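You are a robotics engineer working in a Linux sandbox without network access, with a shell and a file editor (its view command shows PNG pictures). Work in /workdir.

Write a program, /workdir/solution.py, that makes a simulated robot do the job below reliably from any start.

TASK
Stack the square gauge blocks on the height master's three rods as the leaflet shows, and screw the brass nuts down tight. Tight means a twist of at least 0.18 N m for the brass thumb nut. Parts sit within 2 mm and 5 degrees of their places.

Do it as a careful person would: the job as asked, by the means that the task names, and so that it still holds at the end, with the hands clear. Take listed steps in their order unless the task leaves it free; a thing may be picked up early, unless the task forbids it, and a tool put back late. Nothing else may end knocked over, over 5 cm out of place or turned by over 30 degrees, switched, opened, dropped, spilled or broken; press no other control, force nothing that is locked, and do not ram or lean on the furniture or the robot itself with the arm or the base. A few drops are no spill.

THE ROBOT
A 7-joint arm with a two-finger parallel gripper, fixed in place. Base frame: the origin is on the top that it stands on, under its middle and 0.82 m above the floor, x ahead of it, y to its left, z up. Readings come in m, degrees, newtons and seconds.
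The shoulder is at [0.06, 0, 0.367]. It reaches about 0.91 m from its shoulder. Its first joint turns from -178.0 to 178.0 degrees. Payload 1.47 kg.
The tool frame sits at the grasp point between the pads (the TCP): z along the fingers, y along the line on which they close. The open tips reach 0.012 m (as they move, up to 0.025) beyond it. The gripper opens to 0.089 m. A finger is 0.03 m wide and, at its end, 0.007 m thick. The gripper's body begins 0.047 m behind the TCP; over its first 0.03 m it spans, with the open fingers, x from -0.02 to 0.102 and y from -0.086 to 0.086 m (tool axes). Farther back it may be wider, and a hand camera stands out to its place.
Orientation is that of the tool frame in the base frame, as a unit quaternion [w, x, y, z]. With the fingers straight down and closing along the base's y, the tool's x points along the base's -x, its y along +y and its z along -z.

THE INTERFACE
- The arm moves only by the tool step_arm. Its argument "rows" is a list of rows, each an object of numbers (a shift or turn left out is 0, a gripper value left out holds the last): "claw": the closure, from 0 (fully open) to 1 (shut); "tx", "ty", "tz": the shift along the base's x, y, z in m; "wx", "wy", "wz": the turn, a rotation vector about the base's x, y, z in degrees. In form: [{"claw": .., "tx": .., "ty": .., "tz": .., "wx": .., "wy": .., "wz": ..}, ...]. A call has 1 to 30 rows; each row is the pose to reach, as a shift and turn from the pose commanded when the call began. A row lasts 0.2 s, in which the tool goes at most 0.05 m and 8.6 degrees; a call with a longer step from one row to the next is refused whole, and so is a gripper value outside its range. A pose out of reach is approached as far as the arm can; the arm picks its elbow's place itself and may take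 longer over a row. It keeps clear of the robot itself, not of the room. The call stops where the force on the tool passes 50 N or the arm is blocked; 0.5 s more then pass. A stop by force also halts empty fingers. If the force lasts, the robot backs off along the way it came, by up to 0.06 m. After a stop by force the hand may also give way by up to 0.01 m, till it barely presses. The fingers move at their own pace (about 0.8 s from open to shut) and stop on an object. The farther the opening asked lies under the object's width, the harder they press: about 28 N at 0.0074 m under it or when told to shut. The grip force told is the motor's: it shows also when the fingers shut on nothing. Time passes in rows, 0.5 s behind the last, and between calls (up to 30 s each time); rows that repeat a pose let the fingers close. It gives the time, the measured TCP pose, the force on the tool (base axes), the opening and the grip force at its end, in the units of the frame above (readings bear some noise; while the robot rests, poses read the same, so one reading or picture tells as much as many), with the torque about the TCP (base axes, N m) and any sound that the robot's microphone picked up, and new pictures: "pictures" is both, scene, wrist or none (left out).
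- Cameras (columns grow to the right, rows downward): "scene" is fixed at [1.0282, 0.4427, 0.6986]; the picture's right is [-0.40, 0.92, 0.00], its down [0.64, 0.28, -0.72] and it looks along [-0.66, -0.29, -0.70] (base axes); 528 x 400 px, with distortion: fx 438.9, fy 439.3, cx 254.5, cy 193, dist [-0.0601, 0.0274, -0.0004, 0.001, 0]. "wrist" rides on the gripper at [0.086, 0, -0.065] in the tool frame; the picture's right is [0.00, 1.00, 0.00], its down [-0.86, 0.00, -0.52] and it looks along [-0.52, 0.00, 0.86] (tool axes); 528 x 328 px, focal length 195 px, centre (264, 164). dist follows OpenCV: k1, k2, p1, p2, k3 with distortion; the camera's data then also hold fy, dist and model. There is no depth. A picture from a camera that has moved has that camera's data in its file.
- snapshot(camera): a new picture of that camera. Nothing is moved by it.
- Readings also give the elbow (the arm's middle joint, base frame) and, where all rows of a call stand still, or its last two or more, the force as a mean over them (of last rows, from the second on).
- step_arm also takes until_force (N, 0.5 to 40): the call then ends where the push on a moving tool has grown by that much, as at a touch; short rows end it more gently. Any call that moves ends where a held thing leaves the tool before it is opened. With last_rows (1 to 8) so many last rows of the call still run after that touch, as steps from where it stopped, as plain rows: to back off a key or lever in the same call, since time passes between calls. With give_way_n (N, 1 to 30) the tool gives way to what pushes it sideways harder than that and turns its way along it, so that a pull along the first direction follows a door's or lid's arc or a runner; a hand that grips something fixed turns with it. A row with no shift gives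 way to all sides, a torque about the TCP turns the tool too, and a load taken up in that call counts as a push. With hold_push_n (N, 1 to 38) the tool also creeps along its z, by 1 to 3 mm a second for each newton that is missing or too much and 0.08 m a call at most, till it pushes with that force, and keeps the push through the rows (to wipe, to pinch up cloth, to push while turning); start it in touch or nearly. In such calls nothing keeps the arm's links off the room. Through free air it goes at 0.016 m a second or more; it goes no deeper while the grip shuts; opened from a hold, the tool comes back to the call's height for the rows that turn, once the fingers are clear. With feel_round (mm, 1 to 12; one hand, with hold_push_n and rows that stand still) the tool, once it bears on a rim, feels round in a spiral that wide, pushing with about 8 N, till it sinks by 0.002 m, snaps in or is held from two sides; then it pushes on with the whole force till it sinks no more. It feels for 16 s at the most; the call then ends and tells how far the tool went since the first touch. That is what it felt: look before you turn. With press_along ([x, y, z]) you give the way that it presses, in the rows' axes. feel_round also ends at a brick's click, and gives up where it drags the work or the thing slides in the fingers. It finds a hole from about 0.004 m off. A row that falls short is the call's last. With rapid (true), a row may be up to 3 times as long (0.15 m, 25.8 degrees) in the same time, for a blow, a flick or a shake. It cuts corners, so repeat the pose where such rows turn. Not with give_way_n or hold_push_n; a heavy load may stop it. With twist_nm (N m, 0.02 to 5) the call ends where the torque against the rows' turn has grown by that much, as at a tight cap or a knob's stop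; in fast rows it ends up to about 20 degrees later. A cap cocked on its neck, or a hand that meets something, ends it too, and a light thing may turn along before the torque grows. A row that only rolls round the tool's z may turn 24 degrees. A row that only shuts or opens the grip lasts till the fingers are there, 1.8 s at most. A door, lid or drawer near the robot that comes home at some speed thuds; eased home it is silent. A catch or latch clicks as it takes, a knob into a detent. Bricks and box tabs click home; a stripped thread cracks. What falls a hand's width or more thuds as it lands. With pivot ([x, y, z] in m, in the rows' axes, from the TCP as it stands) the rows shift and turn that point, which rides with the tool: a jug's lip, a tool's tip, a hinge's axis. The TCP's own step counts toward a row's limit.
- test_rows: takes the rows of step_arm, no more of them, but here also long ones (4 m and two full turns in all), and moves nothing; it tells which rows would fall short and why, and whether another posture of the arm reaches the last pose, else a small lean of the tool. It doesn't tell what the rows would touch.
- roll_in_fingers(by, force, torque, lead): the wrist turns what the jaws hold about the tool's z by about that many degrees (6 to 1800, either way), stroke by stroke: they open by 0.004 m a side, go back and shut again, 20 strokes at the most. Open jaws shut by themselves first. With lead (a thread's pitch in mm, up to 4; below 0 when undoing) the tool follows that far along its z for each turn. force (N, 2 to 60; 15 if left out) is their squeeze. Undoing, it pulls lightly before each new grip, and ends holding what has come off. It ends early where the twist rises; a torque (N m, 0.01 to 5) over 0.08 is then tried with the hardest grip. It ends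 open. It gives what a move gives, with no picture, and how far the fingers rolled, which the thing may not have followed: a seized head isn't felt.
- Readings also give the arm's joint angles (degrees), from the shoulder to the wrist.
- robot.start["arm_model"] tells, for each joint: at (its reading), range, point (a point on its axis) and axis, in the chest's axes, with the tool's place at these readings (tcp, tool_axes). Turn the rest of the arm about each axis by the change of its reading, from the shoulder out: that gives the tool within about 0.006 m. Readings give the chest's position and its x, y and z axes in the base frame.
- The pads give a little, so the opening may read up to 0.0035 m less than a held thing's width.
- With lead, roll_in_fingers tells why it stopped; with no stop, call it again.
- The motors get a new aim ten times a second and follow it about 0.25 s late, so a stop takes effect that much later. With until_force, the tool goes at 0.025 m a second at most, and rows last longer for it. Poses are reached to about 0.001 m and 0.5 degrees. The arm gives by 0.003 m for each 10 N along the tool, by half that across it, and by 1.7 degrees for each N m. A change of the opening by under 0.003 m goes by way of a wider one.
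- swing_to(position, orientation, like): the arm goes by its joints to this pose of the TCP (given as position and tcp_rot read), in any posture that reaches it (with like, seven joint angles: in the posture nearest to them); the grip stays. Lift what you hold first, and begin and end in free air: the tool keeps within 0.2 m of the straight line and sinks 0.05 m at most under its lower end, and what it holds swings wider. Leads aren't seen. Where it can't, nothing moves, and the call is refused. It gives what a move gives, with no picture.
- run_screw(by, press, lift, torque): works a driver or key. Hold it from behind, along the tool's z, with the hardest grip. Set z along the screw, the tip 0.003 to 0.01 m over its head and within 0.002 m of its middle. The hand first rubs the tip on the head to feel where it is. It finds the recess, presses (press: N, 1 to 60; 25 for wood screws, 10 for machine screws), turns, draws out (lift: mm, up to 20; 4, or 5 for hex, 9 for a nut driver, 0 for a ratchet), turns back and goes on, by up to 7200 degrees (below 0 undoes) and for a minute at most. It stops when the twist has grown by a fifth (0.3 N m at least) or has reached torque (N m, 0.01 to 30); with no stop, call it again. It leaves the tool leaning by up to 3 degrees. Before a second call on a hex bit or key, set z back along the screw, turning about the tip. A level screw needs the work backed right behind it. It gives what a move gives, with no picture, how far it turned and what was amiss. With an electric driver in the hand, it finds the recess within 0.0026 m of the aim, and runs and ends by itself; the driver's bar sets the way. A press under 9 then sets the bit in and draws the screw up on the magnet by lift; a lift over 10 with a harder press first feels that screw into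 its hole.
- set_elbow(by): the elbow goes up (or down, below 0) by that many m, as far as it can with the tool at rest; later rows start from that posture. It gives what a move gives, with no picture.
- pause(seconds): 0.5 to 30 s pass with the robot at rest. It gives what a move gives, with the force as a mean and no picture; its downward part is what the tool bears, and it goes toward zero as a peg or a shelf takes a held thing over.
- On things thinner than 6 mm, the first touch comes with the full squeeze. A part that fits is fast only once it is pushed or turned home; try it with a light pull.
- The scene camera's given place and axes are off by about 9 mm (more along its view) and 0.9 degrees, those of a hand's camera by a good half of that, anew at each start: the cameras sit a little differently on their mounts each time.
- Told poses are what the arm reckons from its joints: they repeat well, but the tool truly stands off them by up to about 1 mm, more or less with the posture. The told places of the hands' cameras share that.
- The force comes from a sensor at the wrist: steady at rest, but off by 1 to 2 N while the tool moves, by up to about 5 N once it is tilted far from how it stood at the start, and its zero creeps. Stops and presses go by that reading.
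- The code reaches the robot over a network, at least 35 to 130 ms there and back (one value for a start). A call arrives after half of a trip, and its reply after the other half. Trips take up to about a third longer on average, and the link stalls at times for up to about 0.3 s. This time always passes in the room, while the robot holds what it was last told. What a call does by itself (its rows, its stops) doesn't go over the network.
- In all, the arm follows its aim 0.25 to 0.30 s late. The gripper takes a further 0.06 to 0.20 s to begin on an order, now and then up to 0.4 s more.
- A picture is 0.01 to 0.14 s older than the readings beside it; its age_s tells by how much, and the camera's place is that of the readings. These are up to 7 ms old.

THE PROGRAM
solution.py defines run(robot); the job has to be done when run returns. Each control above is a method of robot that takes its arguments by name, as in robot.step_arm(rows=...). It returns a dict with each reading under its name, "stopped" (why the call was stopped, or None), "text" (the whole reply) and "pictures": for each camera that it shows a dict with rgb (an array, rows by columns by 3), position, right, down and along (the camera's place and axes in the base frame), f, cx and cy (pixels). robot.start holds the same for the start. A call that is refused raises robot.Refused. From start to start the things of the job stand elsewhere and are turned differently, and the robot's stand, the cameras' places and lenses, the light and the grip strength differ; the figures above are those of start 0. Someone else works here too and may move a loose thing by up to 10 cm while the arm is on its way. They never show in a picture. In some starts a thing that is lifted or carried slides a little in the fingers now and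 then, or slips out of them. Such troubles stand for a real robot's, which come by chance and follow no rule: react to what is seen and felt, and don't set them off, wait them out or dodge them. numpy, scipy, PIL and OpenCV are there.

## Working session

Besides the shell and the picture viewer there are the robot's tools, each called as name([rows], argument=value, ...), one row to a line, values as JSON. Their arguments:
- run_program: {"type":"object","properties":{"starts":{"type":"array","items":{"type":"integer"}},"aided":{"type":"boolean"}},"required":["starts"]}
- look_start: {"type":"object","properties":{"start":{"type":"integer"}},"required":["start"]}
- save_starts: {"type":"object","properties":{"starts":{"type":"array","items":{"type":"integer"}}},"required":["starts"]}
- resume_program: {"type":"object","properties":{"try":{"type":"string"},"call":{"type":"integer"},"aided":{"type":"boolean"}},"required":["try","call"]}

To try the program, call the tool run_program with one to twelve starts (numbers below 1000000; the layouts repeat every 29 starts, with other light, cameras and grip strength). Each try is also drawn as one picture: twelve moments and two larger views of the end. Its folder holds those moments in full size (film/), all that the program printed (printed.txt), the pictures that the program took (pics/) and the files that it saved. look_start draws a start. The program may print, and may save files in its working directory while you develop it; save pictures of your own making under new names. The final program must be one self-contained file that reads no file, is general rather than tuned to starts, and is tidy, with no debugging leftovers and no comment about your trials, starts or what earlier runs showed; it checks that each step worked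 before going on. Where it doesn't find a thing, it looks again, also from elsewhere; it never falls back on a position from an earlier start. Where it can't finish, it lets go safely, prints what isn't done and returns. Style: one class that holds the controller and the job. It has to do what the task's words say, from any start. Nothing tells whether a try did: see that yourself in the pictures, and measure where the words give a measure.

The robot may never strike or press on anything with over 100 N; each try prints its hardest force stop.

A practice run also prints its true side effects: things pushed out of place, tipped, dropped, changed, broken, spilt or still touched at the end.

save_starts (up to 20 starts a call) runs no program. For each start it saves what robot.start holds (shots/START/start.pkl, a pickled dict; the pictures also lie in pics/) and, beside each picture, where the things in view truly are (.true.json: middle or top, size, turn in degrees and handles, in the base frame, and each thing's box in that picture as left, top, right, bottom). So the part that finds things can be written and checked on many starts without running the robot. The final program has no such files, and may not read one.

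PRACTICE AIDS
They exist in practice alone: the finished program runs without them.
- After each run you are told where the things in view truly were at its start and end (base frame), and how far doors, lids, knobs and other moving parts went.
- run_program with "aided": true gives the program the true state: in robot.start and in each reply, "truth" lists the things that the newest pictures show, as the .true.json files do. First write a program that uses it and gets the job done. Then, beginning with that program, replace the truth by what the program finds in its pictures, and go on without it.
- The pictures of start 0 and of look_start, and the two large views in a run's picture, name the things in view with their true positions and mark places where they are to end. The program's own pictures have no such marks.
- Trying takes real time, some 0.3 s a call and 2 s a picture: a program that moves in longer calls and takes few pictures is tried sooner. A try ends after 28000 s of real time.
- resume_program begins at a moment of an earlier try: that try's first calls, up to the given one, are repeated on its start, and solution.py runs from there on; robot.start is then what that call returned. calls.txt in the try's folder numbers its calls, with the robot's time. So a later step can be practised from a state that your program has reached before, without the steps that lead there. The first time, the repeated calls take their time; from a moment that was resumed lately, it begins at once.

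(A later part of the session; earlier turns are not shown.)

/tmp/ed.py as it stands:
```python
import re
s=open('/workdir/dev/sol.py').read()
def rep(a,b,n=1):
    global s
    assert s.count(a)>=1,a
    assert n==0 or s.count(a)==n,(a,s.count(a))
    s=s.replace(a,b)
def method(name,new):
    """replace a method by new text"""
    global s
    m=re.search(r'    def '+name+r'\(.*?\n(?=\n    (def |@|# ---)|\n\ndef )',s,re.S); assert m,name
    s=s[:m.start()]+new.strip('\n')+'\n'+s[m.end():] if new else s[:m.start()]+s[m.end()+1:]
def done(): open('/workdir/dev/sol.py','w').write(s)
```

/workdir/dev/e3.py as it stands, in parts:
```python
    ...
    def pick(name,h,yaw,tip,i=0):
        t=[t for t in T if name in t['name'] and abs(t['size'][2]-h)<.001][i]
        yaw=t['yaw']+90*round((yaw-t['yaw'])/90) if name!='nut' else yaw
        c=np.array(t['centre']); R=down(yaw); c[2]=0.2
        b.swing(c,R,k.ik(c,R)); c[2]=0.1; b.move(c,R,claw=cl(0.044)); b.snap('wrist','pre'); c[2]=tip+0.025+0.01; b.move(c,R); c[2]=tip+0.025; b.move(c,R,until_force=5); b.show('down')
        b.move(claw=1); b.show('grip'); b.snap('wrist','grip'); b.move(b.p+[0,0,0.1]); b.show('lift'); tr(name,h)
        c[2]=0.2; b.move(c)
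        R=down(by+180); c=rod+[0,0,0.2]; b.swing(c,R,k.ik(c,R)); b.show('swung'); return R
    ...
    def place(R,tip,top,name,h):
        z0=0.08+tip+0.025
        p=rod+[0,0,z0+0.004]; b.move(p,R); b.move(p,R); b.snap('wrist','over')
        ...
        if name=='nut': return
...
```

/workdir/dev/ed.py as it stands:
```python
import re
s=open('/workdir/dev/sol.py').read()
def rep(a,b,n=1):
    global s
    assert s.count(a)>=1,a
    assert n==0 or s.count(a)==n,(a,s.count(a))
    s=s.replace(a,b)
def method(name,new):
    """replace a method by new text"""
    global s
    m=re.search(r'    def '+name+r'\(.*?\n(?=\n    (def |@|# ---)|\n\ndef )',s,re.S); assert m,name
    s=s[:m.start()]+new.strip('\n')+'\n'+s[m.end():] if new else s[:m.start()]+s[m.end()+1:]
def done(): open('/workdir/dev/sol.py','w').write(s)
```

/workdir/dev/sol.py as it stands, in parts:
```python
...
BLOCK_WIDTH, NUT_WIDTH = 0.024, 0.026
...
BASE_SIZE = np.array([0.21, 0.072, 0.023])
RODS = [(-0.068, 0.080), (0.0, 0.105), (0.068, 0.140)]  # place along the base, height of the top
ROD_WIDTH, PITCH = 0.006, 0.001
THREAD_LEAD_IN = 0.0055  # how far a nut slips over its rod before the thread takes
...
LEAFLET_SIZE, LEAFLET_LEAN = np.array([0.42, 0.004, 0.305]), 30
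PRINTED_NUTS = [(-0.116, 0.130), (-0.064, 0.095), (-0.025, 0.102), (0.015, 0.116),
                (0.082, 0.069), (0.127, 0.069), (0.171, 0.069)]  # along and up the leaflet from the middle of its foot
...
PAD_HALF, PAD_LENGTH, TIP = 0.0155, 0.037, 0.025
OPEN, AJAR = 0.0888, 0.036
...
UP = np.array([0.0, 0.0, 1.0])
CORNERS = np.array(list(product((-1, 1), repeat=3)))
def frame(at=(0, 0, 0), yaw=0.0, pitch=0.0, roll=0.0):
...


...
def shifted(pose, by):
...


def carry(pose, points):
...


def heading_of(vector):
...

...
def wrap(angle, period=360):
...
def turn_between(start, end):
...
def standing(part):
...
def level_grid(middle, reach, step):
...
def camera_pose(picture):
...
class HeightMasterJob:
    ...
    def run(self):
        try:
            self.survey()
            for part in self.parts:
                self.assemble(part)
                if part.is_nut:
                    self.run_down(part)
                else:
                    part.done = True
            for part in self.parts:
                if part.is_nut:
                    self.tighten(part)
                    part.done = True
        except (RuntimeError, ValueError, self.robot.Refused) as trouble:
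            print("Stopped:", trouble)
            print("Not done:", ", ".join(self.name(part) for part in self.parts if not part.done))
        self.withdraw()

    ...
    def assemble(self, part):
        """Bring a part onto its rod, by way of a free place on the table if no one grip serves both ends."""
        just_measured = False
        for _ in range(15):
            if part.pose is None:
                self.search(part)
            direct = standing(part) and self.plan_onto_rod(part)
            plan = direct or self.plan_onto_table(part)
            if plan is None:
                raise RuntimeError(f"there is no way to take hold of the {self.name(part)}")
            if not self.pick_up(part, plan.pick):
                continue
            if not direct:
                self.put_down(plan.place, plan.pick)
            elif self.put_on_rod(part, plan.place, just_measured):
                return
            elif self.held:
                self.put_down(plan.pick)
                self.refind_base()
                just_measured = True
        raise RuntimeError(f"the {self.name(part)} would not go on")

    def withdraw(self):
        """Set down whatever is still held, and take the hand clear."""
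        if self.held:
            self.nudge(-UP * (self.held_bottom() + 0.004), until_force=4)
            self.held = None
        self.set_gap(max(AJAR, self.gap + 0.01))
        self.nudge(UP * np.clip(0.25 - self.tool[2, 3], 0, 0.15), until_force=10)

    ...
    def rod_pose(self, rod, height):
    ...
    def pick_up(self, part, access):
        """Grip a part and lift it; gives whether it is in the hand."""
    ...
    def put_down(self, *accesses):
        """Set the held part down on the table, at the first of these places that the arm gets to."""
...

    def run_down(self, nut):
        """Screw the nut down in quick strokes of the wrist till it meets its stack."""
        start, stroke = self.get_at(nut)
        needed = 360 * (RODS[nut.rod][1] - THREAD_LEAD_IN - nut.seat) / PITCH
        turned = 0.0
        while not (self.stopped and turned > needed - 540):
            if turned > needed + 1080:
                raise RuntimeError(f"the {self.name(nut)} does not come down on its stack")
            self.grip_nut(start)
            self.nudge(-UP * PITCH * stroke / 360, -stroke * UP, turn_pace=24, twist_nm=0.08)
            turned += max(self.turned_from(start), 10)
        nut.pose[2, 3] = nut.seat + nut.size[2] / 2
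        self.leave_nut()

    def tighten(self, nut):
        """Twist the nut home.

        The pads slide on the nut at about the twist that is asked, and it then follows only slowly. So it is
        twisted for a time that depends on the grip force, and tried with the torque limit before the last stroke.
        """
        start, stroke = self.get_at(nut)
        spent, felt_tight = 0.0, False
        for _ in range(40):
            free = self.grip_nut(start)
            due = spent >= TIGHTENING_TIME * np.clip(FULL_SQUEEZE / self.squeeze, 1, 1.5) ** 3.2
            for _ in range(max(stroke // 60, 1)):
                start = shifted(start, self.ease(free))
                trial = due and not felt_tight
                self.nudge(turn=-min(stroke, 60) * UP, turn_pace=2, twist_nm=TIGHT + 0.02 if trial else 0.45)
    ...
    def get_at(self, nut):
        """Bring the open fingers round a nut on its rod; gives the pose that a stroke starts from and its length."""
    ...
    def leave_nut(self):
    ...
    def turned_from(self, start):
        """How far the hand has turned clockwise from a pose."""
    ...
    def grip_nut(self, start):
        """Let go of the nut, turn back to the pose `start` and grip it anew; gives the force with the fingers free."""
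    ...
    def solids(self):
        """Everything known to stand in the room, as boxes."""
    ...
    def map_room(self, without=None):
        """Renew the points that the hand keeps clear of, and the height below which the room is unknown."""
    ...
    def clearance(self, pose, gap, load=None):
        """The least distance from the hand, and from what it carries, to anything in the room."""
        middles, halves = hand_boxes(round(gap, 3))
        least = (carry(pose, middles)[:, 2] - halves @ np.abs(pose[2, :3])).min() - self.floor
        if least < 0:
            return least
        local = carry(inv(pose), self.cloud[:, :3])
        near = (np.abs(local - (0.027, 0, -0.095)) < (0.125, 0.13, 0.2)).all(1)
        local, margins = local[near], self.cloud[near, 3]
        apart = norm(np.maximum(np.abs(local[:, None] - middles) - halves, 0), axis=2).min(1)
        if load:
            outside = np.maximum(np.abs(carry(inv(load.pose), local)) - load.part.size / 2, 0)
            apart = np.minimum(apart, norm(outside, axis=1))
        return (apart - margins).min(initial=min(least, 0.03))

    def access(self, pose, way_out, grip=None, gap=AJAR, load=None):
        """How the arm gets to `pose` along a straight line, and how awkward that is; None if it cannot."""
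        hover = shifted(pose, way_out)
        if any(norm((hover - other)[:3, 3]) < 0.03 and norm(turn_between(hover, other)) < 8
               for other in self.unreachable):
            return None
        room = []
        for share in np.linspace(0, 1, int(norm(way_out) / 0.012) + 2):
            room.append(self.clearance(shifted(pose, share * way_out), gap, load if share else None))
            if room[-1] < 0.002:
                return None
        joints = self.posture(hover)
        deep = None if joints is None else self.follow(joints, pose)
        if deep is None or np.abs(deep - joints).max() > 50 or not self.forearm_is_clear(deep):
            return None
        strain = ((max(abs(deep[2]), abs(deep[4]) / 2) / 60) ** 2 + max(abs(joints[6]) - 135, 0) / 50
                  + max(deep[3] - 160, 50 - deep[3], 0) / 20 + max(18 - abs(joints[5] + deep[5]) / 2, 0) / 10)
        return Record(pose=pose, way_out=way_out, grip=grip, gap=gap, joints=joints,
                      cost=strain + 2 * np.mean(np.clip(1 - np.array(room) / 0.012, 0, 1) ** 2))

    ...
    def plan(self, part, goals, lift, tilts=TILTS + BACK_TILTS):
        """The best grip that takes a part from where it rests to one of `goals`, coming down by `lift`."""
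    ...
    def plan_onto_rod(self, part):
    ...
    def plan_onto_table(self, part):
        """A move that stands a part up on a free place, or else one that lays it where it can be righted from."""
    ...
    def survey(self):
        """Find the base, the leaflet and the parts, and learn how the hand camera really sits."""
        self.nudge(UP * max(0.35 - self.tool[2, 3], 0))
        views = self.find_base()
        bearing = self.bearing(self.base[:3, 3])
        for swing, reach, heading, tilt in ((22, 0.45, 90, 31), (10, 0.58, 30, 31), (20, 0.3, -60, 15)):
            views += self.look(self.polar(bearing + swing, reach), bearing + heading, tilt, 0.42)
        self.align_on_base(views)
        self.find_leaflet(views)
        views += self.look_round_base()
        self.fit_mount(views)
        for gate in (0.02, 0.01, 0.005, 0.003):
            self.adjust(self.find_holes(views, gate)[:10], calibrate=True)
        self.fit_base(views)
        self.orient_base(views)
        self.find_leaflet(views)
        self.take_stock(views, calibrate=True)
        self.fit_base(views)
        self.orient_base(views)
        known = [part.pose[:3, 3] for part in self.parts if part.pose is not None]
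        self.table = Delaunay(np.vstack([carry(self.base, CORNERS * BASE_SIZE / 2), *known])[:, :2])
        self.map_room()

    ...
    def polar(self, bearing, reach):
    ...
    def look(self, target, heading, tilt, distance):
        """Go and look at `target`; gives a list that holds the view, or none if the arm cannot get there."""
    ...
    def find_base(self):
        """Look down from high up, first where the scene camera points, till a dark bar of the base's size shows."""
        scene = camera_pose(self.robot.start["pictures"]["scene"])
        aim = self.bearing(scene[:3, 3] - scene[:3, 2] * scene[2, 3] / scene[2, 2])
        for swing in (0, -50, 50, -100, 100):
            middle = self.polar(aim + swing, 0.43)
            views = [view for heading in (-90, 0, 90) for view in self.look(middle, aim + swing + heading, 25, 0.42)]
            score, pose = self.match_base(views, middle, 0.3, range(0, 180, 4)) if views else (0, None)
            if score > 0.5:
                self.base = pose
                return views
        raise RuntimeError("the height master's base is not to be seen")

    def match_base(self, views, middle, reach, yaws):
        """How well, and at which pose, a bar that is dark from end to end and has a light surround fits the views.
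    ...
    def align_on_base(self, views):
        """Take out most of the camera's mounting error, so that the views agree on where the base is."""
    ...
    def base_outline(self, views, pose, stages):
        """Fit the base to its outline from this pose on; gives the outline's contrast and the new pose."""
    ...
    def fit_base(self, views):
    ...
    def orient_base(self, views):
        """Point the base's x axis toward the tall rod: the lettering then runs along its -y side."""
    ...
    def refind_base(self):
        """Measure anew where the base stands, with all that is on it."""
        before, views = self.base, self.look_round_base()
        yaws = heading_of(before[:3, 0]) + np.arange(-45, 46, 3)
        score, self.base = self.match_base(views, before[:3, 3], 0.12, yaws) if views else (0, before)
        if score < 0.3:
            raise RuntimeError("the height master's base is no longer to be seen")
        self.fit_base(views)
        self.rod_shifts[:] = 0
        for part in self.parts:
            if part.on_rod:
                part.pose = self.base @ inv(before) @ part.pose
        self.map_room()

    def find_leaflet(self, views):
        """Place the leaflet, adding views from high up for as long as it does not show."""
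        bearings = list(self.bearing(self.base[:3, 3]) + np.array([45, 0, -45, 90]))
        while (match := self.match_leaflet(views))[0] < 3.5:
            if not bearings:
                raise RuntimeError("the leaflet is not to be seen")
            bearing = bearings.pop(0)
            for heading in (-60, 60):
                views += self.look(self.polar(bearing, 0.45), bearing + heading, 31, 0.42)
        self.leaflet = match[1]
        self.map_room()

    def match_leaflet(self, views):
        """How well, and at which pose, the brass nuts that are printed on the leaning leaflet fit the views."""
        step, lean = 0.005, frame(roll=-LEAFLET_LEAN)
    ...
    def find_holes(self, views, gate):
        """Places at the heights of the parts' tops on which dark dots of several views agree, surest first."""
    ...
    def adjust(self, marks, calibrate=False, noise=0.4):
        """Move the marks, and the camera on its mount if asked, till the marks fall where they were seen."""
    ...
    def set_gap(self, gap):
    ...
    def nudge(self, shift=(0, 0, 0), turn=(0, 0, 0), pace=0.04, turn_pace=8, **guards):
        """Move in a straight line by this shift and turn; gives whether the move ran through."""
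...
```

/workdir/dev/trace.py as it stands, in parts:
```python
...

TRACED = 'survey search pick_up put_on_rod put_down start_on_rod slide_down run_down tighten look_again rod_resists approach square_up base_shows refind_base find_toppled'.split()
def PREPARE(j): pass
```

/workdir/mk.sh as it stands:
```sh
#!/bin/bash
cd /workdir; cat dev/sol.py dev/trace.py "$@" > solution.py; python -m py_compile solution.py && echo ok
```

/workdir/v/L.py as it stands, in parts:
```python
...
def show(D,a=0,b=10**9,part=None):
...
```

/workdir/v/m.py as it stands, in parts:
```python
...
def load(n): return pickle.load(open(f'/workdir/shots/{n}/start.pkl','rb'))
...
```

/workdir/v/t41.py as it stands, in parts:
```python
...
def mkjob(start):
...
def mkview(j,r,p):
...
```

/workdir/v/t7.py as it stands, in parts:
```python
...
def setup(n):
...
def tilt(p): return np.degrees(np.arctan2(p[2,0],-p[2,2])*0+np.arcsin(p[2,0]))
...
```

```bash
cd /workdir/dev; cat > /tmp/p52.py <<'E'
from ed import *
# --- base and leaflet search
rep('''        for swing in (0, -50, 50, -100, 100):
            middle = self.polar(aim + swing, 0.43)
''','''        for swing, reach in ((0, 0.43), (-20, 0.5), (10, 0.5), (-45, 0.43)):
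            middle = self.polar(aim + swing, reach)
''')
rep('''            if score > 0.5:
                self.base = pose''','''            if score > BASE_MATCH:
                self.base = pose''')
rep('''                if score > 0.5:
                    mark.seen''','''                if score > BASE_MATCH:
                    mark.seen''')
rep('''        if score < 0.3:
            raise RuntimeError("the height master's base is no longer''','''        if score < BASE_MATCH / 2:
            raise RuntimeError("the height master's base is no longer''')
rep('''RODS = [(''','''BASE_MATCH = 0.38  # the least contrast of the bare base against the table
RODS = [(''')
method('find_leaflet','''
    def find_leaflet(self, views):
        """Place the leaflet, adding views from high up for as long as it does not show."""
        places = [(15, 0.4), (0, 0.55), (15, 0.6), (-25, 0.45)]
        while (match := self.match_leaflet(views))[0] < 3.5:
            if not places:
                raise RuntimeError("the leaflet is not to be seen")
            swing, reach = places.pop(0)
            bearing = self.bearing(self.base[:3, 3]) + swing
            for heading in (-60, 60):
                views += self.look(self.polar(bearing, reach), bearing + heading, 31, 0.42)
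        self.leaflet = match[1]
        self.map_room()
''')
rep('''        least = (carry(pose, middles)[:, 2] - halves @ np.abs(pose[2, :3])).min() - self.floor
''','''        least = (carry(pose, middles)[:, 2] - halves @ np.abs(pose[2, :3])).min() - self.floor
        if self.leaflet is not None:
            back = inv(self.leaflet) @ pose
            least = min(least, ROOM_BEHIND - (carry(back, middles)[:, 1] + halves @ np.abs(back[1, :3])).max())
''')
rep('''PRINTED_NUTS = [''','''ROOM_BEHIND = 0.2  # farther behind the leaflet's foot the room is unknown
PRINTED_NUTS = [''')
# --- nut
method('run_down','''
    def run_down(self, nut):
        """Screw the nut down in quick strokes of the wrist till it meets its stack."""
        rise = RODS[nut.rod][1] - THREAD_LEAD_IN - nut.seat
        for _ in range(3):
            start, stroke = self.get_at(nut)
            left = 360 * rise / PITCH
            while left > -540 and not (self.stopped and left < 540):
                self.grip_nut(start)
                self.nudge(-UP * PITCH * stroke / 360, -stroke * UP, turn_pace=24, twist_nm=0.08)
                left -= max(self.turned_from(start), 10)
            rise = self.feel_rise(nut)
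            nut.pose[2, 3] = nut.seat + nut.size[2] / 2 + max(rise, 0)
            self.leave_nut()
            if rise < 0.002:
                return
        raise RuntimeError(f"the {self.name(nut)} does not come down on its stack")

    def feel_rise(self, nut):
        """Touch the top of the nut that the fingers are round; gives how far the nut stands above its stack."""
        self.set_gap(AJAR)
        self.nudge(0.022 * UP)
        self.set_gap(NUT_WIDTH - 0.01)
        self.nudge(-0.018 * UP, pace=0.003, until_force=3)
        rise = self.tool[2, 3] - TIP - nut.seat - nut.size[2]
        self.nudge(0.006 * UP)
        return rise
''')
# --- crowded parts
rep('''            if plan is None:
                raise RuntimeError(f"there is no way to take hold of the {self.name(part)}")
            if not self.pick_up(part, plan.pick):
                continue
            if not direct:
''','''            if plan is None:
                self.make_room(part)
            elif not self.pick_up(part, plan.pick):
                continue
            elif not direct:
''')
rep('''    def withdraw(self):''','''    def make_room(self, part):
        """Move the nearest of the neighbours that hem a part in to a free place."""
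        others = {norm((other.pose - part.pose)[:2, 3]): other for other in self.parts
                  if other is not part and other.pose is not None and not other.on_rod}
        for distance in sorted(others):
            if distance < 0.1 and (plan := self.plan_onto_table(others[distance])):
                if self.pick_up(others[distance], plan.pick):
                    self.put_down(plan.place, plan.pick)
                return
        raise RuntimeError(f"there is no way to take hold of the {self.name(part)}")

    def withdraw(self):''')
rep('''        room = []
        for share in np.linspace(0, 1, int(norm(way_out) / 0.012) + 2):
            room.append(self.clearance(shifted(pose, share * way_out), gap, load if share else None))
''','''        room, sideways = [], norm(way_out[:2]) > 0.003
        for share in np.linspace(0, 1, int(norm(way_out) / 0.012) + 2):
            room.append(self.clearance(shifted(pose, share * way_out), gap, load if share and sideways else None))
''')
done()
E
PYTHONPATH=. python /tmp/p52.py; cd ../v; cat > t45.py <<'E'
# replay of the survey on logged views
from t41 import *
A=pickle.load(open('survey.pkl','rb'))
for name,D in A.items():
    if name[:3]=='022' or name[:3]=='023' and name[9:] in '7 4 6 13 15 18'.split(): continue
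    j,r=mkjob(D['start'])
    G=[[],[],[]]
    for p,st in D['views']:
        if 'take_stock' in st: continue
        G[0 if 'find_base' in st else 2 if 'look_round_base' in st else 1].append(mkview(j,r,p))
    scene = camera_pose(D['start']["pictures"]["scene"])
    aim = j.bearing(scene[:3, 3] - scene[:3, 2] * scene[2, 3] / scene[2, 2])
    s,j.base=j.match_base(G[0],j.polar(aim,0.43),0.3,range(0,180,4))
    V=G[0]+G[1]
    ss=[round(j.match_base([v],j.base[:3,3],0.04,heading_of(j.base[:3,0])+np.arange(-5,6))[0],2) for v in V]
    j.align_on_base(V); l1=j.match_leaflet(V); j.leaflet=l1[1]; j.map_room()
    V+=G[2]
    for gate in (0.02, 0.01, 0.005, 0.003): j.adjust(j.find_holes(V, gate)[:10], calibrate=True)
    j.fit_base(V); j.orient_base(V); l2=j.match_leaflet(V)
    print(name,[len(g) for g in G],ss,'base',(1000*(j.base-D['base'])[:2,3]).round(1),round(turn_between(j.base,D['base'])[2],1),'leaf',round(l1[0],1),round(l2[0],1),(1000*(l1[1]-D['leaflet'])[:2,3]).round(),round(turn_between(l1[1],D['leaflet'])[2]),(1000*(l2[1]-D['leaflet'])[:2,3]).round(),round(turn_between(l2[1],D['leaflet'])[2]),flush=True)
E
time python t45.py
```

```text
014_start0 [3, 3, 6] [np.float32(0.76), np.float32(0.77), np.float32(0.71), np.float32(0.49), np.float32(0.73), np.float32(0.69)] base [-0.1 -0. ] -0.0 leaf 6.0 6.4 [ 4. -4.] -1 [-0. -0.] 0
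014_start3 [3, 3, 6] [np.float32(0.67), np.float32(0.61), np.float32(0.54), np.float32(0.29), np.float32(0.54), np.float32(0.6)] base [ 0.1 -0. ] -0.1 leaf 6.2 6.5 [-1.  3.] 0 [0. 0.] 0
015_start1 [3, 3, 6] [np.float32(0.64), np.float32(0.67), np.float32(0.64), np.float32(0.43), np.float32(0.29), np.float32(0.29)] base [-0.2 -0.1] 0.0 leaf 5.8 6.0 [ 1. -4.] 0 [0. 0.] 0
015_start10 [3, 3, 6] [np.float32(0.53), np.float32(0.48), np.float32(0.42), np.float32(0.36), np.float32(0.48), np.float32(0.51)] base [ 0.1 -0.2] 0.1 leaf 6.0 6.4 [-3. -2.] 1 [-0. -0.] 0
015_start11 [3, 3, 6] [np.float32(0.58), np.float32(0.59), np.float32(0.54), np.float32(0.17), np.float32(0.55), np.float32(0.49)] base [10.  11.5] -1.3 leaf 5.7 5.9 [ 2. -3.] -2 [-0. -0.] 0
015_start2 [3, 3, 6] [np.float32(0.75), np.float32(0.76), np.float32(0.75), np.float32(0.47), np.float32(0.67), np.float32(0.66)] base [-0.1  0. ] 0.0 leaf 6.6 6.7 [ 1. -2.] 0 [-5.  0.] 2
015_start4 [3, 3, 6] [np.float32(0.64), np.float32(0.65), np.float32(0.63), np.float32(0.28), np.float32(0.56), np.float32(0.57)] base [-0.1  0.2] 0.1 leaf 6.7 6.5 [-3. -2.] 0 [0. 0.] 0
015_start5 [3, 3, 6] [np.float32(0.64), np.float32(0.66), np.float32(0.65), np.float32(0.31), np.float32(0.39), np.float32(0.55)] base [ 0.  -0.1] 0.1 leaf 6.3 6.2 [-0.  2.] 0 [-0. -0.] 0
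015_start6 [3, 3, 6] [np.float32(0.48), np.float32(0.74), np.float32(0.69), np.float32(0.25), np.float32(0.56), np.float32(0.55)] base [-0.1 -0. ] 0.0 leaf 6.1 6.5 [-0.  5.] 0 [0. 0.] 0
015_start7 [3, 3, 6] [np.float32(0.77), np.float32(0.78), np.float32(0.75), np.float32(0.52), np.float32(0.73), np.float32(0.64)] base [ 0.1 -0.1] -0.3 leaf 5.8 6.5 [-1. -2.] 0 [0. 0.] 0
015_start8 [3, 3, 6] [np.float32(0.65), np.float32(0.74), np.float32(0.71), np.float32(0.17), np.float32(0.6), np.float32(0.59)] base [ 0.2 -0. ] -0.0 leaf 6.4 6.6 [-1.  1.] 0 [ 0. -0.] 0
015_start9 [3, 3, 6] [np.float32(0.68), np.float32(0.7), np.float32(0.58), np.float32(0.44), np.float32(0.35), np.float32(0.63)] base [-0. -0.] -0.0 leaf 6.2 6.2 [2. 0.] -1 [5. 0.] -1
023_start12 [3, 3, 6] [np.float32(0.69), np.float32(0.72), np.float32(0.67), np.float32(0.47), np.float32(0.7), np.float32(0.64)] base [-0. -0.] 0.0 leaf 6.4 6.7 [-2. -2.] 0 [ 0. -0.] 0
023_start14 [3, 3, 6] [np.float32(0.63), np.float32(0.57), np.float32(0.53), np.float32(0.21), np.float32(0.45), np.float32(0.6)] base [-0.  0.] -0.0 leaf 5.9 6.2 [-6. -0.] 1 [-0.  0.] 0
023_start16 [3, 3, 6] [np.float32(0.67), np.float32(0.61), np.float32(0.58), np.float32(0.43), np.float32(0.66), np.float32(0.61)] base [-0. -0.] 0.0 leaf 6.2 6.5 [-2. -4.] 0 [-0.  0.] 0
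023_start17 [3, 3, 6] [np.float32(0.68), np.float32(0.67), np.float32(0.68), np.float32(0.18), np.float32(0.4), np.float32(0.6)] base [ 0.2 -0.1] 0.1 leaf 5.8 6.1 [ 1. -4.] 0 [0. 0.] 0
023_start19 [3, 3, 6] [np.float32(0.51), np.float32(0.45), np.float32(0.37), np.float32(0.3), np.float32(0.53), np.float32(0.46)] base [0.1 0. ] 0.0 leaf 5.6 5.7 [ 2. -1.] 0 [0. 0.] 0
023_start20 [3, 3, 6] [np.float32(0.71), np.float32(0.65), np.float32(0.59), np.float32(0.47), np.float32(0.35), np.float32(0.36)] base [ 0.1 -0.1] 0.0 leaf 6.2 6.5 [-1. -4.] -1 [ 0. -0.] 0
024_start13 [3, 3, 6] [np.float32(0.66), np.float32(0.68), np.float32(0.67), np.float32(0.2), np.float32(0.56), np.float32(0.67)] base [-0.1 -0.2] 0.2 leaf 6.3 6.4 [4. 1.] -1 [0. 0.] 0
024_start15 [3, 3, 6] [np.float32(0.58), np.float32(0.45), np.float32(0.32), np.float32(0.48), np.float32(0.64), np.float32(0.61)] base [ 0.1 -0. ] -0.1 leaf 5.8 5.8 [-2. -5.] 2 [0. 0.] 0
024_start18 [3, 3, 6] [np.float32(0.71), np.float32(0.71), np.float32(0.66), np.float32(0.28), np.float32(0.58), np.float32(0.62)] base [ 0.1 -0. ] -0.0 leaf 5.9 6.2 [-2.  2.] 0 [-0. -0.] 0
024_start29 [3, 3, 6] [np.float32(0.76), np.float32(0.75), np.float32(0.63), np.float32(0.54), np.float32(0.77), np.float32(0.69)] base [ 0.1 -0.1] 0.0 leaf 6.4 6.6 [-2. -2.] 1 [ 0. -0.] 0
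024_start31 [3, 3, 6] [np.float32(0.71), np.float32(0.73), np.float32(0.72), np.float32(0.49), np.float32(0.69), np.float32(0.62)] base [-0.1  0.2] 0.0 leaf 6.3 6.6 [5. 2.] -1 [0. 0.] 0
024_start32 [3, 3, 6] [np.float32(0.69), np.float32(0.63), np.float32(0.57), np.float32(0.31), np.float32(0.58), np.float32(0.65)] base [ 0.1 -0.2] -0.1 leaf 6.5 6.4 [1. 0.] -1 [0. 0.] 0
024_start34 [3, 3, 6] [np.float32(0.76), np.float32(0.76), np.float32(0.73), np.float32(0.36), np.float32(0.46), np.float32(0.67)] base [-0.1  0.1] -0.4 leaf 5.9 6.2 [-1.  0.] 0 [0. 0.] 0
024_start37 [3, 3, 6] [np.float32(0.46), np.float32(0.74), np.float32(0.72), np.float32(0.18), np.float32(0.59), np.float32(0.58)] base [ 0.1 -0.2] -0.1 leaf 6.3 6.6 [1. 2.] 0 [ 0. -0.] 0
024_start38 [3, 3, 6] [np.float32(0.61), np.float32(0.61), np.float32(0.42), np.float32(0.39), np.float32(0.33), np.float32(0.55)] base [ 0.1 -0.2] -0.0 leaf 6.0 6.4 [-4. -2.] 1 [-0. -0.] 0
024_start39 [3, 3, 6] [np.float32(0.56), np.float32(0.49), np.float32(0.45), np.float32(0.43), np.float32(0.59), np.float32(0.58)] base [-0.  -0.1] 0.2 leaf 6.0 6.4 [-2. -1.] 0 [-0. -0.] 0
024_start40 [3, 3, 6] [np.float32(0.55), np.float32(0.58), np.float32(0.48), np.float32(0.16), np.float32(0.55), np.float32(0.46)] base [0.3 0.3] 0.1 leaf 6.2 6.1 [-4.  3.] 1 [0. 0.] -1
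024_start7 [3, 3, 6] [np.float32(0.77), np.float32(0.78), np.float32(0.75), np.float32(0.52), np.float32(0.73), np.float32(0.64)] base [ 0.  -0.3] 0.1 leaf 5.8 6.5 [-1. -3.] 0 [ 0. -0.] 0
real	4m2.269s
user	4m2.812s
sys	0m0.963s
```

```bash
cd /workdir/v; cat > t46.py <<'E'
from t41 import *
A=pickle.load(open('survey.pkl','rb'))
for name in sys.argv[1:]:
    D=A[name]; j,r=mkjob(D['start'])
    G=[[],[],[]]
    for p,st in D['views']:
        if 'take_stock' in st: continue
        G[0 if 'find_base' in st else 2 if 'look_round_base' in st else 1].append(mkview(j,r,p))
    scene = camera_pose(D['start']["pictures"]["scene"])
    aim = j.bearing(scene[:3, 3] - scene[:3, 2] * scene[2, 3] / scene[2, 2])
    def st(t,b=None):
        b=j.base if b is None else b
        print(t,'base',(1000*(b-D['base'])[:2,3]).round(1),round(wrap(turn_between(b,D['base'])[2],180),1),'lens',(1000*j.lens[:3,3]).round(1),Rotation.from_matrix(j.lens[:3,:3]).as_rotvec(degrees=True).round(2))
    print('ref lens',(1000*D['lens'][:3,3]).round(1),Rotation.from_matrix(D['lens'][:3,:3]).as_rotvec(degrees=True).round(2))
    s,j.base=j.match_base(G[0],j.polar(aim,0.43),0.3,range(0,180,4)); st('first')
    V=G[0]+G[1]
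    j.align_on_base(V); st('aligned'); l1=j.match_leaflet(V); j.leaflet=l1[1]; j.map_room()
    V+=G[2]
    for gate in (0.02, 0.01, 0.005, 0.003):
        H=j.find_holes(V, gate)[:10]; j.adjust(H, calibrate=True); st(f'gate {gate} {len(H)}')
    s,p=j.match_base(V, j.base[:3, 3], 0.02, heading_of(j.base[:3, 0]) + np.arange(-4, 5)); st(f'rough {s:.2f}',p)
    for stage in ((0.008, 3), (0.003, 1.2), (0.0012, 0.5), (0.0004, 0.16)):
        c,p=j.base_outline(V,p,(stage,)); st(f'outline {c:.2f}',p)
    print('contrast at ref',j.base_outline(V,D['base'],((0.0004,.16),))[0])
    cv2.imwrite('a.png',np.vstack([np.hstack([v.rgb for v in V[i:i+3]]) for i in (6,9)])[...,::-1])
E
python t46.py 024_start40 015_start11
```

```text
ref lens [ 4.  -1.6  0.6] [ 0.36 -0.28 -0.24]
first base [ 9.2 12.2] 1.7 lens [0. 0. 0.] [0. 0. 0.]
aligned base [11.2  8.2] 1.7 lens [ 0.7 -1.9  0. ] [ 0.27  0.17 -0.18]
gate 0.02 10 base [11.2  8.2] 1.7 lens [ 3.8 -1.9  1.1] [ 0.34 -0.26 -0.2 ]
gate 0.01 10 base [11.2  8.2] 1.7 lens [ 3.9 -1.8  0.9] [ 0.34 -0.28 -0.2 ]
gate 0.005 10 base [11.2  8.2] 1.7 lens [ 4.  -1.7  0.7] [ 0.34 -0.29 -0.21]
gate 0.003 10 base [11.2  8.2] 1.7 lens [ 4.  -1.7  0.7] [ 0.34 -0.29 -0.21]
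rough 0.57 base [9.2 9.2] -0.3 lens [ 4.  -1.7  0.7] [ 0.34 -0.29 -0.21]
outline 4.37 base [3.8 3.3] 2.0 lens [ 4.  -1.7  0.7] [ 0.34 -0.29 -0.21]
outline 5.38 base [1.2 1.7] 0.8 lens [ 4.  -1.7  0.7] [ 0.34 -0.29 -0.21]
outline 5.94 base [0.6 0.6] 0.3 lens [ 4.  -1.7  0.7] [ 0.34 -0.29 -0.21]
outline 6.18 base [0.3 0.3] 0.1 lens [ 4.  -1.7  0.7] [ 0.34 -0.29 -0.21]
contrast at ref 6.377644177017009
ref lens [-6.2 -1.2 -0.6] [0.16 0.46 0.12]
first base [10.6  9.5] 1.7 lens [0. 0. 0.] [0. 0. 0.]
aligned base [12.6  8.5] 0.7 lens [-1.8 -1.   2.7] [ 0.16 -0.12 -0.31]
gate 0.02 10 base [12.6  8.5] 0.7 lens [-6.2 -1.4  0. ] [0.14 0.44 0.12]
gate 0.01 10 base [12.6  8.5] 0.7 lens [-6.2 -1.4  0. ] [0.14 0.44 0.12]
gate 0.005 10 base [12.6  8.5] 0.7 lens [-6.1 -1.1 -0.5] [0.15 0.43 0.1 ]
gate 0.003 10 base [12.6  8.5] 0.7 lens [-6.1 -1.1 -0.5] [0.15 0.43 0.1 ]
rough 0.58 base [13.6  6.5] 1.7 lens [-6.1 -1.1 -0.5] [0.15 0.43 0.1 ]
outline 4.07 base [10.7 12.1] -1.3 lens [-6.1 -1.1 -0.5] [0.15 0.43 0.1 ]
outline 4.16 base [10.2 11.5] -1.3 lens [-6.1 -1.1 -0.5] [0.15 0.43 0.1 ]
outline 4.16 base [10.2 11.5] -1.3 lens [-6.1 -1.1 -0.5] [0.15 0.43 0.1 ]
outline 4.18 base [10.  11.5] -1.3 lens [-6.1 -1.1 -0.5] [0.15 0.43 0.1 ]
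contrast at ref 5.369598403892998[ WARN:0@7.566] global loadsave.cpp:1063 imwrite_ Unsupported depth image for selected encoder is fallbacked to CV_8U.
```

```bash
cd /workdir/dev; cat > /tmp/p53.py <<'E'
from ed import *
method('fit_base','''
    def fit_base(self, views):
        """Fit the base to its outline, from several places since its shadow draws the rough match aside."""
        rough = self.match_base(views, self.base[:3, 3], 0.02, heading_of(self.base[:3, 0]) + np.arange(-4, 5))[1]
        fits = [self.base_outline(views, rough @ frame(offset), ((0.006, 3), (0.002, 1.2)))
                for offset in level_grid((0, 0, 0), 0.011, 0.011).reshape(-1, 3)]
        best = max(fits, key=lambda fit: fit[0])[1]
        self.base_contrast, self.base = self.base_outline(views, best, ((0.0012, 0.5), (0.0004, 0.16)))
        self.map_room()
''')
done()
E
PYTHONPATH=. python /tmp/p53.py; cd ../v; cat > t47.py <<'E'
from t41 import *
import time
A=pickle.load(open('survey.pkl','rb'))
names=[n for n in A if not (n[:3]=='022' or n[:3]=='023' and n[9:] in '7 4 6 13 15 18'.split())][int(sys.argv[1])::2]
for name in names:
    D=A[name]; j,r=mkjob(D['start']); j.lens=D['lens']; j.base=D['base']; j.leaflet=D['leaflet']
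    V=[mkview(j,r,p) for p,st in D['views']]
    fits=[]; f=j.base_outline
    def g(*a):
        fits.append(f(*a)); return fits[-1]
    j.base_outline=g; t=time.process_time(); j.fit_base(V)
    good=[c for c,p in fits[:9] if norm((p-D['base'])[:2,3])<.002]; bad=[c for c,p in fits[:9] if norm((p-D['base'])[:2,3])>.004]
    print(name,(1000*(j.base-D['base'])[:2,3]).round(1),round(turn_between(j.base,D['base'])[2],1),len(good),round(max(good,default=0),2),round(max(bad,default=0),2),round(time.process_time()-t,1),flush=True)
E
python t47.py 0 > o0.txt & python t47.py 1 > o1.txt; wait; cat o0.txt o1.txt
```

```text
014_start0 [0. 0.] 0.0 4 7.29 4.71 4.1
015_start1 [-0.2 -0. ] -0.0 2 7.37 4.47 4.1
015_start11 [-0.1  0.1] -0.9 2 5.45 4.14 4.0
015_start4 [-0. -0.] 0.0 4 6.01 4.7 4.1
015_start6 [ 0.  -0.1] 0.0 4 7.36 5.2 4.5
015_start8 [-0.   0.1] 0.0 2 8.02 5.04 4.4
023_start12 [-0. -0.] 0.1 4 6.97 4.9 4.4
023_start16 [ 0.  -0.1] 0.0 4 7.06 5.21 4.2
023_start19 [0. 0.] -0.0 3 6.57 4.32 4.4
024_start13 [-0.3 -0.1] 0.3 4 6.57 4.89 4.1
024_start18 [0.1 0. ] -0.1 4 7.76 5.2 4.4
024_start31 [-0. -0.] 0.0 4 6.73 4.71 4.3
024_start34 [-0.1  0.1] -0.2 4 6.67 4.99 4.2
024_start38 [-0. -0.] -0.0 4 6.04 4.37 4.7
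024_start40 [0.2 0.2] -1.3 2 6.69 4.73 4.6
014_start3 [-0.  0.] -0.0 4 8.66 5.58 4.0
015_start10 [-0.1 -0. ] 0.0 4 6.54 4.65 4.0
015_start2 [-0.   0.1] -0.0 4 8.32 5.41 4.0
015_start5 [ 0.1 -0. ] 0.0 4 7.61 5.52 4.2
015_start7 [-0.1 -0.1] -0.0 4 6.94 5.15 4.6
015_start9 [-0.1 -0. ] 0.0 4 6.96 4.72 4.5
023_start14 [-0.  -0.1] -0.1 4 7.88 5.75 4.5
023_start17 [ 0.2 -0.1] -0.1 4 6.3 5.01 4.5
023_start20 [ 0. -0.] 0.0 4 7.3 4.73 4.5
024_start15 [0. 0.] 0.0 4 6.78 4.98 4.3
024_start29 [-0. -0.] -0.0 4 8.32 5.67 4.5
024_start32 [-0.  -0.1] 0.0 4 6.93 4.82 4.5
024_start37 [ 0. -0.] 0.0 2 7.46 5.08 4.3
024_start39 [-0.1 -0. ] 0.1 4 6.85 4.91 4.5
024_start7 [ 0.  -0.4] -0.1 4 6.92 5.09 4.7
```

```bash
cd /workdir/v; cat > t48.py <<'E'
from t41 import *
A=pickle.load(open('survey.pkl','rb'))
for name in A:
    D=A[name]; T=[t for t in D['start'].get('truth',[]) if t['name']=='master base']
    if T: print(name,(1000*(D['base'][:2,3]-T[0]['centre'][:2])).round(1),round(wrap(heading_of(D['base'][:3,0])-T[0]['yaw']),2),end=' | ')
E
python t48.py
```

```text
014_start0 [1.2 0.6] 0.3 | 014_start3 [0.  0.9] 0.38 | 015_start1 [-1.   0.7] 0.25 | 015_start10 [-1.7 -0.5] -0.0 | 015_start11 [0.6 1.1] -1.27 | 015_start2 [-0.7 -0. ] -0.08 | 015_start4 [-0.6  0.3] -0.16 | 015_start5 [-0.5  0.8] 0.33 | 015_start6 [-0.4 -1. ] 0.06 | 015_start7 [ 0.7 -0.1] -0.27 | 015_start8 [ 0.6 -0.6] -0.16 | 015_start9 [-0.9 -0.6] -0.41 | 022_start12 [-0.4 -1.3] -0.08 | 022_start16 [-0.8 -0.5] -0.24 | 022_start19 [-0.1  0.9] 0.33 | 022_start3 [0.1 1. ] 0.43 | 022_start7 [ 0.8 -0.2] 0.02 | 022_start8 [ 0.7 -0.5] -0.17 | 023_start12 [-0.6 -1.1] -0.07 | 023_start13 [-0.6  0.5] 0.2 | 023_start14 [ 0.4 -0.5] -0.12 | 023_start15 [-0.9 -1.4] -0.1 | 023_start16 [-0.8 -0.6] -0.12 | 023_start17 [-0.1  1.1] -0.3 | 023_start18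 [ 0.4 -0.8] -0.16 | 023_start19 [-0.1  1. ] 0.52 | 023_start20 [-0.3  0.4] -0.28 | 023_start4 [-0.7  0.3] -0.22 | 023_start6 [-0.5 -1.1] -0.08 | 023_start7 [ 0.6 -0.3] -0.34 | 024_start13 [-0.8  0.8] 0.44 | 024_start15 [-0.9 -1.3] 0.15 | 024_start18 [ 0.5 -0.8] -0.21 | 024_start29 [ 0.5 -0.4] 0.25 | 024_start31 [-0.5  0.3] -0.16 | 024_start32 [-1.  -1.2] 0.25 | 024_start34 [-0.7  0.7] 0.16 | 024_start37 [0.  0.2] -0.03 | 024_start38 [-0.8  1.3] -0.3 | 024_start39 [-1.5 -0.2] 0.28 | 024_start40 [-0.1  1.1] -1.28 | 024_start7 [ 0.8 -0. ] -0.34 | 
```

```bash
cd /workdir/v; cat > t49.py <<'E'
from t7 import *
rng=np.random.default_rng(int(sys.argv[1]))
def foot(p):
    return cv2.convexHull(carry(p.pose,CORNERS*p.size/2*(0.9 if getattr(p,'is_nut',0) else 1))[:,:2].astype(np.float32)*1000)
def hits(j,p):
    return any(cv2.intersectConvexConvex(foot(p),foot(o))[0]>0 for o in j.solids()[2:] if o is not p)
def solve(j,p):
    o=''
    for k in range(7):
        if standing(p) and j.plan_onto_rod(p): return o+'R'
        pl=j.plan_onto_table(p)
        if not pl:
            moved=[]
            j.pick_up=lambda part,acc:(moved.append(part),True)[1]
            def pd(place,pick): moved[0].pose=place.pose@inv(place.grip); j.map_room()
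            j.put_down=pd
            try: j.make_room(p); o+='M,'
            except RuntimeError: return o+'NONE!!!'
            continue
        o+=f'{tilt(pl.pick.pose):.0f}>{tilt(pl.place.pose):.0f},'; p.pose=pl.place.pose@inv(pl.place.grip); j.map_room()
    return o+'LOOP!!!'
for n in map(int,sys.argv[2:]):
    j,lf=setup(n); j.table=Delaunay(np.vstack([carry(j.base,CORNERS*BASE_SIZE/2),*[p.pose[:3,3] for p in j.parts if p.pose is not None]])[:,:2])
    s=f'{n:2d} '
    for i,p in enumerate(j.parts):
        if p.pose is not None and (i==0 or rng.random()<.45):
            home=p.pose[:2,3].copy(); lie=not p.is_nut and rng.random()<.6
            for tr in range(3000):
                xy=home+rng.uniform(-.08,.08,2)
                if n==28 and i==0: xy=np.array([0.171,-0.337])+rng.uniform(-.003,.003,2); lie=True
                p.pose=frame((*xy,p.size[0]/2),rng.uniform(0,360),-90) if lie else frame((*xy,p.size[2]/2),rng.uniform(0,360))
                if hits(j,p): continue
                sz=p.size; p.size=sz+0.008; near=hits(j,p); p.size=sz
                if near: break
            j.map_room(); t1=time.process_time()
            s+=f'[{i}{"L" if lie else "S"}]{solve(j,p)}({time.process_time()-t1:.0f}s) '
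        p.pose=j.rod_pose(p.rod,p.seat+p.size[2]/2); p.on_rod=True; j.map_room()
    print(s,flush=True)
E
(timeout 500 python t49.py 0 28 0 2 4 6 8 10 12 > o0.txt 2>&1 &  timeout 500 python t49.py 1 1 3 5 7 9 11 13 14 > o1.txt 2>&1; wait); cat o0.txt o1.txt
```

```text
28 [0L]-0>-0,-33>57,R(9s) [6S]R(0s) [7S]R(1s) 
 0 [0S]R(0s) [7L]-0>-0,-33>57,R(7s) [9S]R(0s) 
 2 [0S]R(2s) [1L]0>0,-33>57,R(10s) [3L]-0>-0,-33>57,R(3s) [5L]-33>57,R(3s) [7L]-33>57,R(1s) [8S]R(1s) 
 4 [0L]0>0,-33>57,R(9s) [2S]R(8s) [4L]0>0,-33>57,R(8s) [5S]R(4s) [9S]R(2s) [10S]R(2s) 
 6 [0S]R(0s) [3L]-0>-0,-33>57,R(7s) [5L]0>0,-33>57,R(9s) [8L]-33>57,R(2s) [9S]R(1s) 
 8 [0S]R(0s) [1L]-11>-11,-33>57,R(7s) [2S]R(10s) [8L]0>-0,-33>57,R(4s) [9S]R(1s) 
10 [0L]-11>-11,-33>57,R(4s) [1S]R(1s) [2S]R(3s) [3S]R(2s) [4S]R(1s) 
12 [0L]-0>-0,-33>57,R(3s) [1L]-33>57,R(2s) [5L]-11>-11,-33>57,R(8s) [6L]-0>0,-33>57,R(3s) [7L]-11>-11,-33>57,R(2s) [9S]R(2s) 
 1 [0L]0>0,-33>57,R(13s) [5L]-11>-11,-33>57,R(9s) [6S]NONE!!!(1s) [7L]0>-0,-33>57,R(2s) [10S]R(3s) [11S]R(8s) 
 3 [0L]-33>57,R(4s) [2S]R(4s) [3L]0>0,-33>57,R(4s) [4L]0>0,45>-45,R(10s) [5S]R(0s) [6L]-22>-22,-33>57,R(6s) [7S]R(0s) [11S]R(1s) 
 5 [0L]-22>-22,-33>57,R(6s) [2S]R(10s) [3L]-0>-0,-33>57,R(7s) [5S]R(8s) 
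 7 [0S]R(1s) [9S]R(2s) [11S]R(1s) 
 9 [0L]-11>-11,-33>57,R(6s) [1L]-0>-0,-33>57,R(6s) [2L]-11>-11,-33>57,R(17s) [9S]R(2s) [11S]R(0s) 
11 [0L]0>-0,-33>57,R(4s) [1L]-0>0,-33>57,R(7s) [11S]R(0s) 
13 [0S]R(1s) [2L]-0>0,-33>57,R(9s) [4L]-11>-11,-33>57,R(14s) [7S]R(0s) [8L]0>0,-33>57,R(4s) 
14 [0S]M,R(14s) [2S]R(5s) [3L]0>0,-33>57,R(5s) [5S]R(3s) [6L]-33>57,R(1s) [8L]12>12,-33>57,R(3s) [9S]R(0s) [11S]R(4s) 
```

```bash
cd /workdir; sed -i "s/refind_base find_toppled'/refind_base find_toppled feel_rise make_room'/" dev/trace.py; ./mk.sh
```

```text
ok
```

run_program(starts=[64,57,62], aided=true)

```text
start 64: the program ran to its end; ended at 2145 s after 846 calls; force stops 0; side effects: none; picture: runs/030_start64/film.png
truly, at the start (base frame, m): master base middle [0.469, 0.316, 0.07], turned 54.0 degrees; square steel block middle [0.52, 0.24, 0.01], turned -16.0 degrees; square ceramic block middle [0.404, 0.416, 0.008], turned 85.0 degrees; square carbide block middle [0.323, 0.212, 0.005], turned 119.0 degrees; square steel block middle [0.55, 0.45, 0.015], turned -8.0 degrees; square ceramic block middle [0.296, 0.0, 0.013], turned -31.0 degrees; square carbide block middle [0.497, 0.177, 0.008], turned -142.0 degrees; square steel block middle [0.356, 0.161, 0.025], turned 108.0 degrees; square ceramic block middle [0.26, 0.248, 0.018], turned -137.0 degrees; square carbide block middle [0.602, 0.301, 0.01], turned 158.0 degrees; brass thumb nut middle [0.339, 0.056, 0.007], turned -106.0 degrees; brass thumb nut middle [0.655, 0.397, 0.007], turned 15.0 degrees; brass thumb nut middle [0.414, 0.084, 0.007], turned 102.0 degrees; leaflet middle [0.19, 0.438, 0.133], turned 48.0 degrees
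truly, at the end (base frame, m): master base middle [0.468, 0.316, 0.07], turned 54.0 degrees; square steel block middle [0.428, 0.261, 0.033], turned -36.0 degrees; square ceramic block middle [0.428, 0.261, 0.05], turned 53.0 degrees; square carbide block middle [0.428, 0.261, 0.063], turned 144.0 degrees; square steel block middle [0.468, 0.316, 0.038], turned -36.0 degrees; square ceramic block middle [0.469, 0.316, 0.065], turned 143.0 degrees; square carbide block middle [0.469, 0.316, 0.085], turned -127.0 degrees; square steel block middle [0.509, 0.371, 0.048], turned 143.0 degrees; square ceramic block middle [0.509, 0.37, 0.09], turned -127.0 degrees; square carbide block middle [0.509, 0.371, 0.118], turned 143.0 degrees; brass thumb nut middle [0.428, 0.261, 0.075], turned -125.0 degrees; brass thumb nut middle [0.468, 0.316, 0.1], turned -39.0 degrees; brass thumb nut middle [0.509, 0.37, 0.135], turned 46.0 degrees; leaflet middle [0.19, 0.438, 0.133], turned 48.0 degrees
t 2145.2 calls 846 cpu 52

start 57: the program ran to its end; ended at 1490 s after 636 calls; force stops 0; side effects: none; picture: runs/030_start57/film.png
truly, at the start (base frame, m): master base middle [0.306, -0.494, 0.07], turned -49.0 degrees; square steel block middle [0.185, -0.404, 0.01], turned 15.0 degrees; square ceramic block middle [0.432, -0.499, 0.008], turned -11.0 degrees; square carbide block middle [0.133, -0.416, 0.005], turned 144.0 degrees; square steel block middle [0.312, -0.356, 0.015], turned -80.0 degrees; square ceramic block middle [0.068, -0.348, 0.013], turned 129.0 degrees; square carbide block middle [0.471, -0.641, 0.008], turned -56.0 degrees; square steel block middle [0.342, -0.647, 0.025], turned -72.0 degrees; square ceramic block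 middle [0.408, -0.414, 0.018], turned -35.0 degrees; square carbide block middle [0.501, -0.535, 0.01], turned 49.0 degrees; brass thumb nut middle [0.198, -0.328, 0.007], turned -69.0 degrees; brass thumb nut middle [0.156, -0.363, 0.007], turned 12.0 degrees; brass thumb nut middle [0.191, -0.204, 0.007], turned -6.0 degrees
truly, at the end (base frame, m): master base middle [0.306, -0.494, 0.07], turned -49.0 degrees; square steel block middle [0.262, -0.442, 0.033], turned 40.0 degrees; square ceramic block middle [0.262, -0.442, 0.05], turned -50.0 degrees; square carbide block middle [0.262, -0.443, 0.063], turned 130.0 degrees; square steel block middle [0.307, -0.494, 0.038], turned -50.0 degrees; square ceramic block middle [0.307, -0.494, 0.065], turned 40.0 degrees; square carbide block middle [0.307, -0.494, 0.085], turned -50.0 degrees; square steel block middle [0.35, -0.545, 0.048], turned -49.0 degrees; square ceramic block middle [0.351, -0.545, 0.09], turned -50.0 degrees; square carbide block middle [0.351, -0.545, 0.118], turned 40.0 degrees; brass thumb nut middle [0.262, -0.442, 0.075], turned -98.0 degrees; brass thumb nut middle [0.306, -0.494, 0.1], turned -20.0 degrees; brass thumb nut middle [0.351, -0.545, 0.135], turned -9.0 degrees; leaflet middle [0.417, -0.188, 0.133], turned -37.0 degrees
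t 1489.5 calls 636 cpu 45

start 62: the program ran to its end; ended at 1580 s after 661 calls; force stops 0; side effects: none; picture: runs/030_start62/film.png
truly, at the start (base frame, m): master base middle [0.425, 0.255, 0.07], turned 43.0 degrees; square steel block middle [0.306, 0.158, 0.01], turned 90.0 degrees; square ceramic block middle [0.617, 0.331, 0.008], turned -4.0 degrees; square carbide block middle [0.49, 0.147, 0.005], turned -72.0 degrees; square steel block middle [0.49, 0.473, 0.015], turned -51.0 degrees; square ceramic block middle [0.586, 0.278, 0.013], turned -125.0 degrees; square carbide block middle [0.358, 0.3, 0.008], turned -6.0 degrees; square steel block middle [0.692, 0.419, 0.025], turned -77.0 degrees; square ceramic block middle [0.443, 0.166, 0.018], turned -46.0 degrees; square carbide block middle [0.492, 0.39, 0.01], turned -124.0 degrees; brass thumb nut middle [0.224, 0.075, 0.007], turned 140.0 degrees; brass thumb nut middle [0.533, 0.238, 0.007], turned 4.0 degrees; brass thumb nut middle [0.533, 0.362, 0.007], turned -69.0 degrees; leaflet middle [0.255, 0.485, 0.133], turned 43.0 degrees
truly, at the end (base frame, m): master base middle [0.425, 0.255, 0.07], turned 42.0 degrees; square steel block middle [0.374, 0.21, 0.033], turned 132.0 degrees; square ceramic block middle [0.374, 0.209, 0.05], turned -48.0 degrees; square carbide block middle [0.375, 0.209, 0.063], turned -49.0 degrees; square steel block middle [0.425, 0.255, 0.038], turned -48.0 degrees; square ceramic block middle [0.425, 0.255, 0.065], turned -139.0 degrees; square carbide block middle [0.425, 0.255, 0.085], turned -49.0 degrees; square steel block middle [0.475, 0.301, 0.048], turned -139.0 degrees; square ceramic block middle [0.475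, 0.3, 0.09], turned -48.0 degrees; square carbide block middle [0.475, 0.3, 0.118], turned -138.0 degrees; brass thumb nut middle [0.374, 0.209, 0.075], turned 47.0 degrees; brass thumb nut middle [0.425, 0.255, 0.1], turned -32.0 degrees; brass thumb nut middle [0.475, 0.301, 0.135], turned -108.0 degrees; leaflet middle [0.255, 0.485, 0.133], turned 43.0 degrees
t 1579.8 calls 661 cpu 43
```

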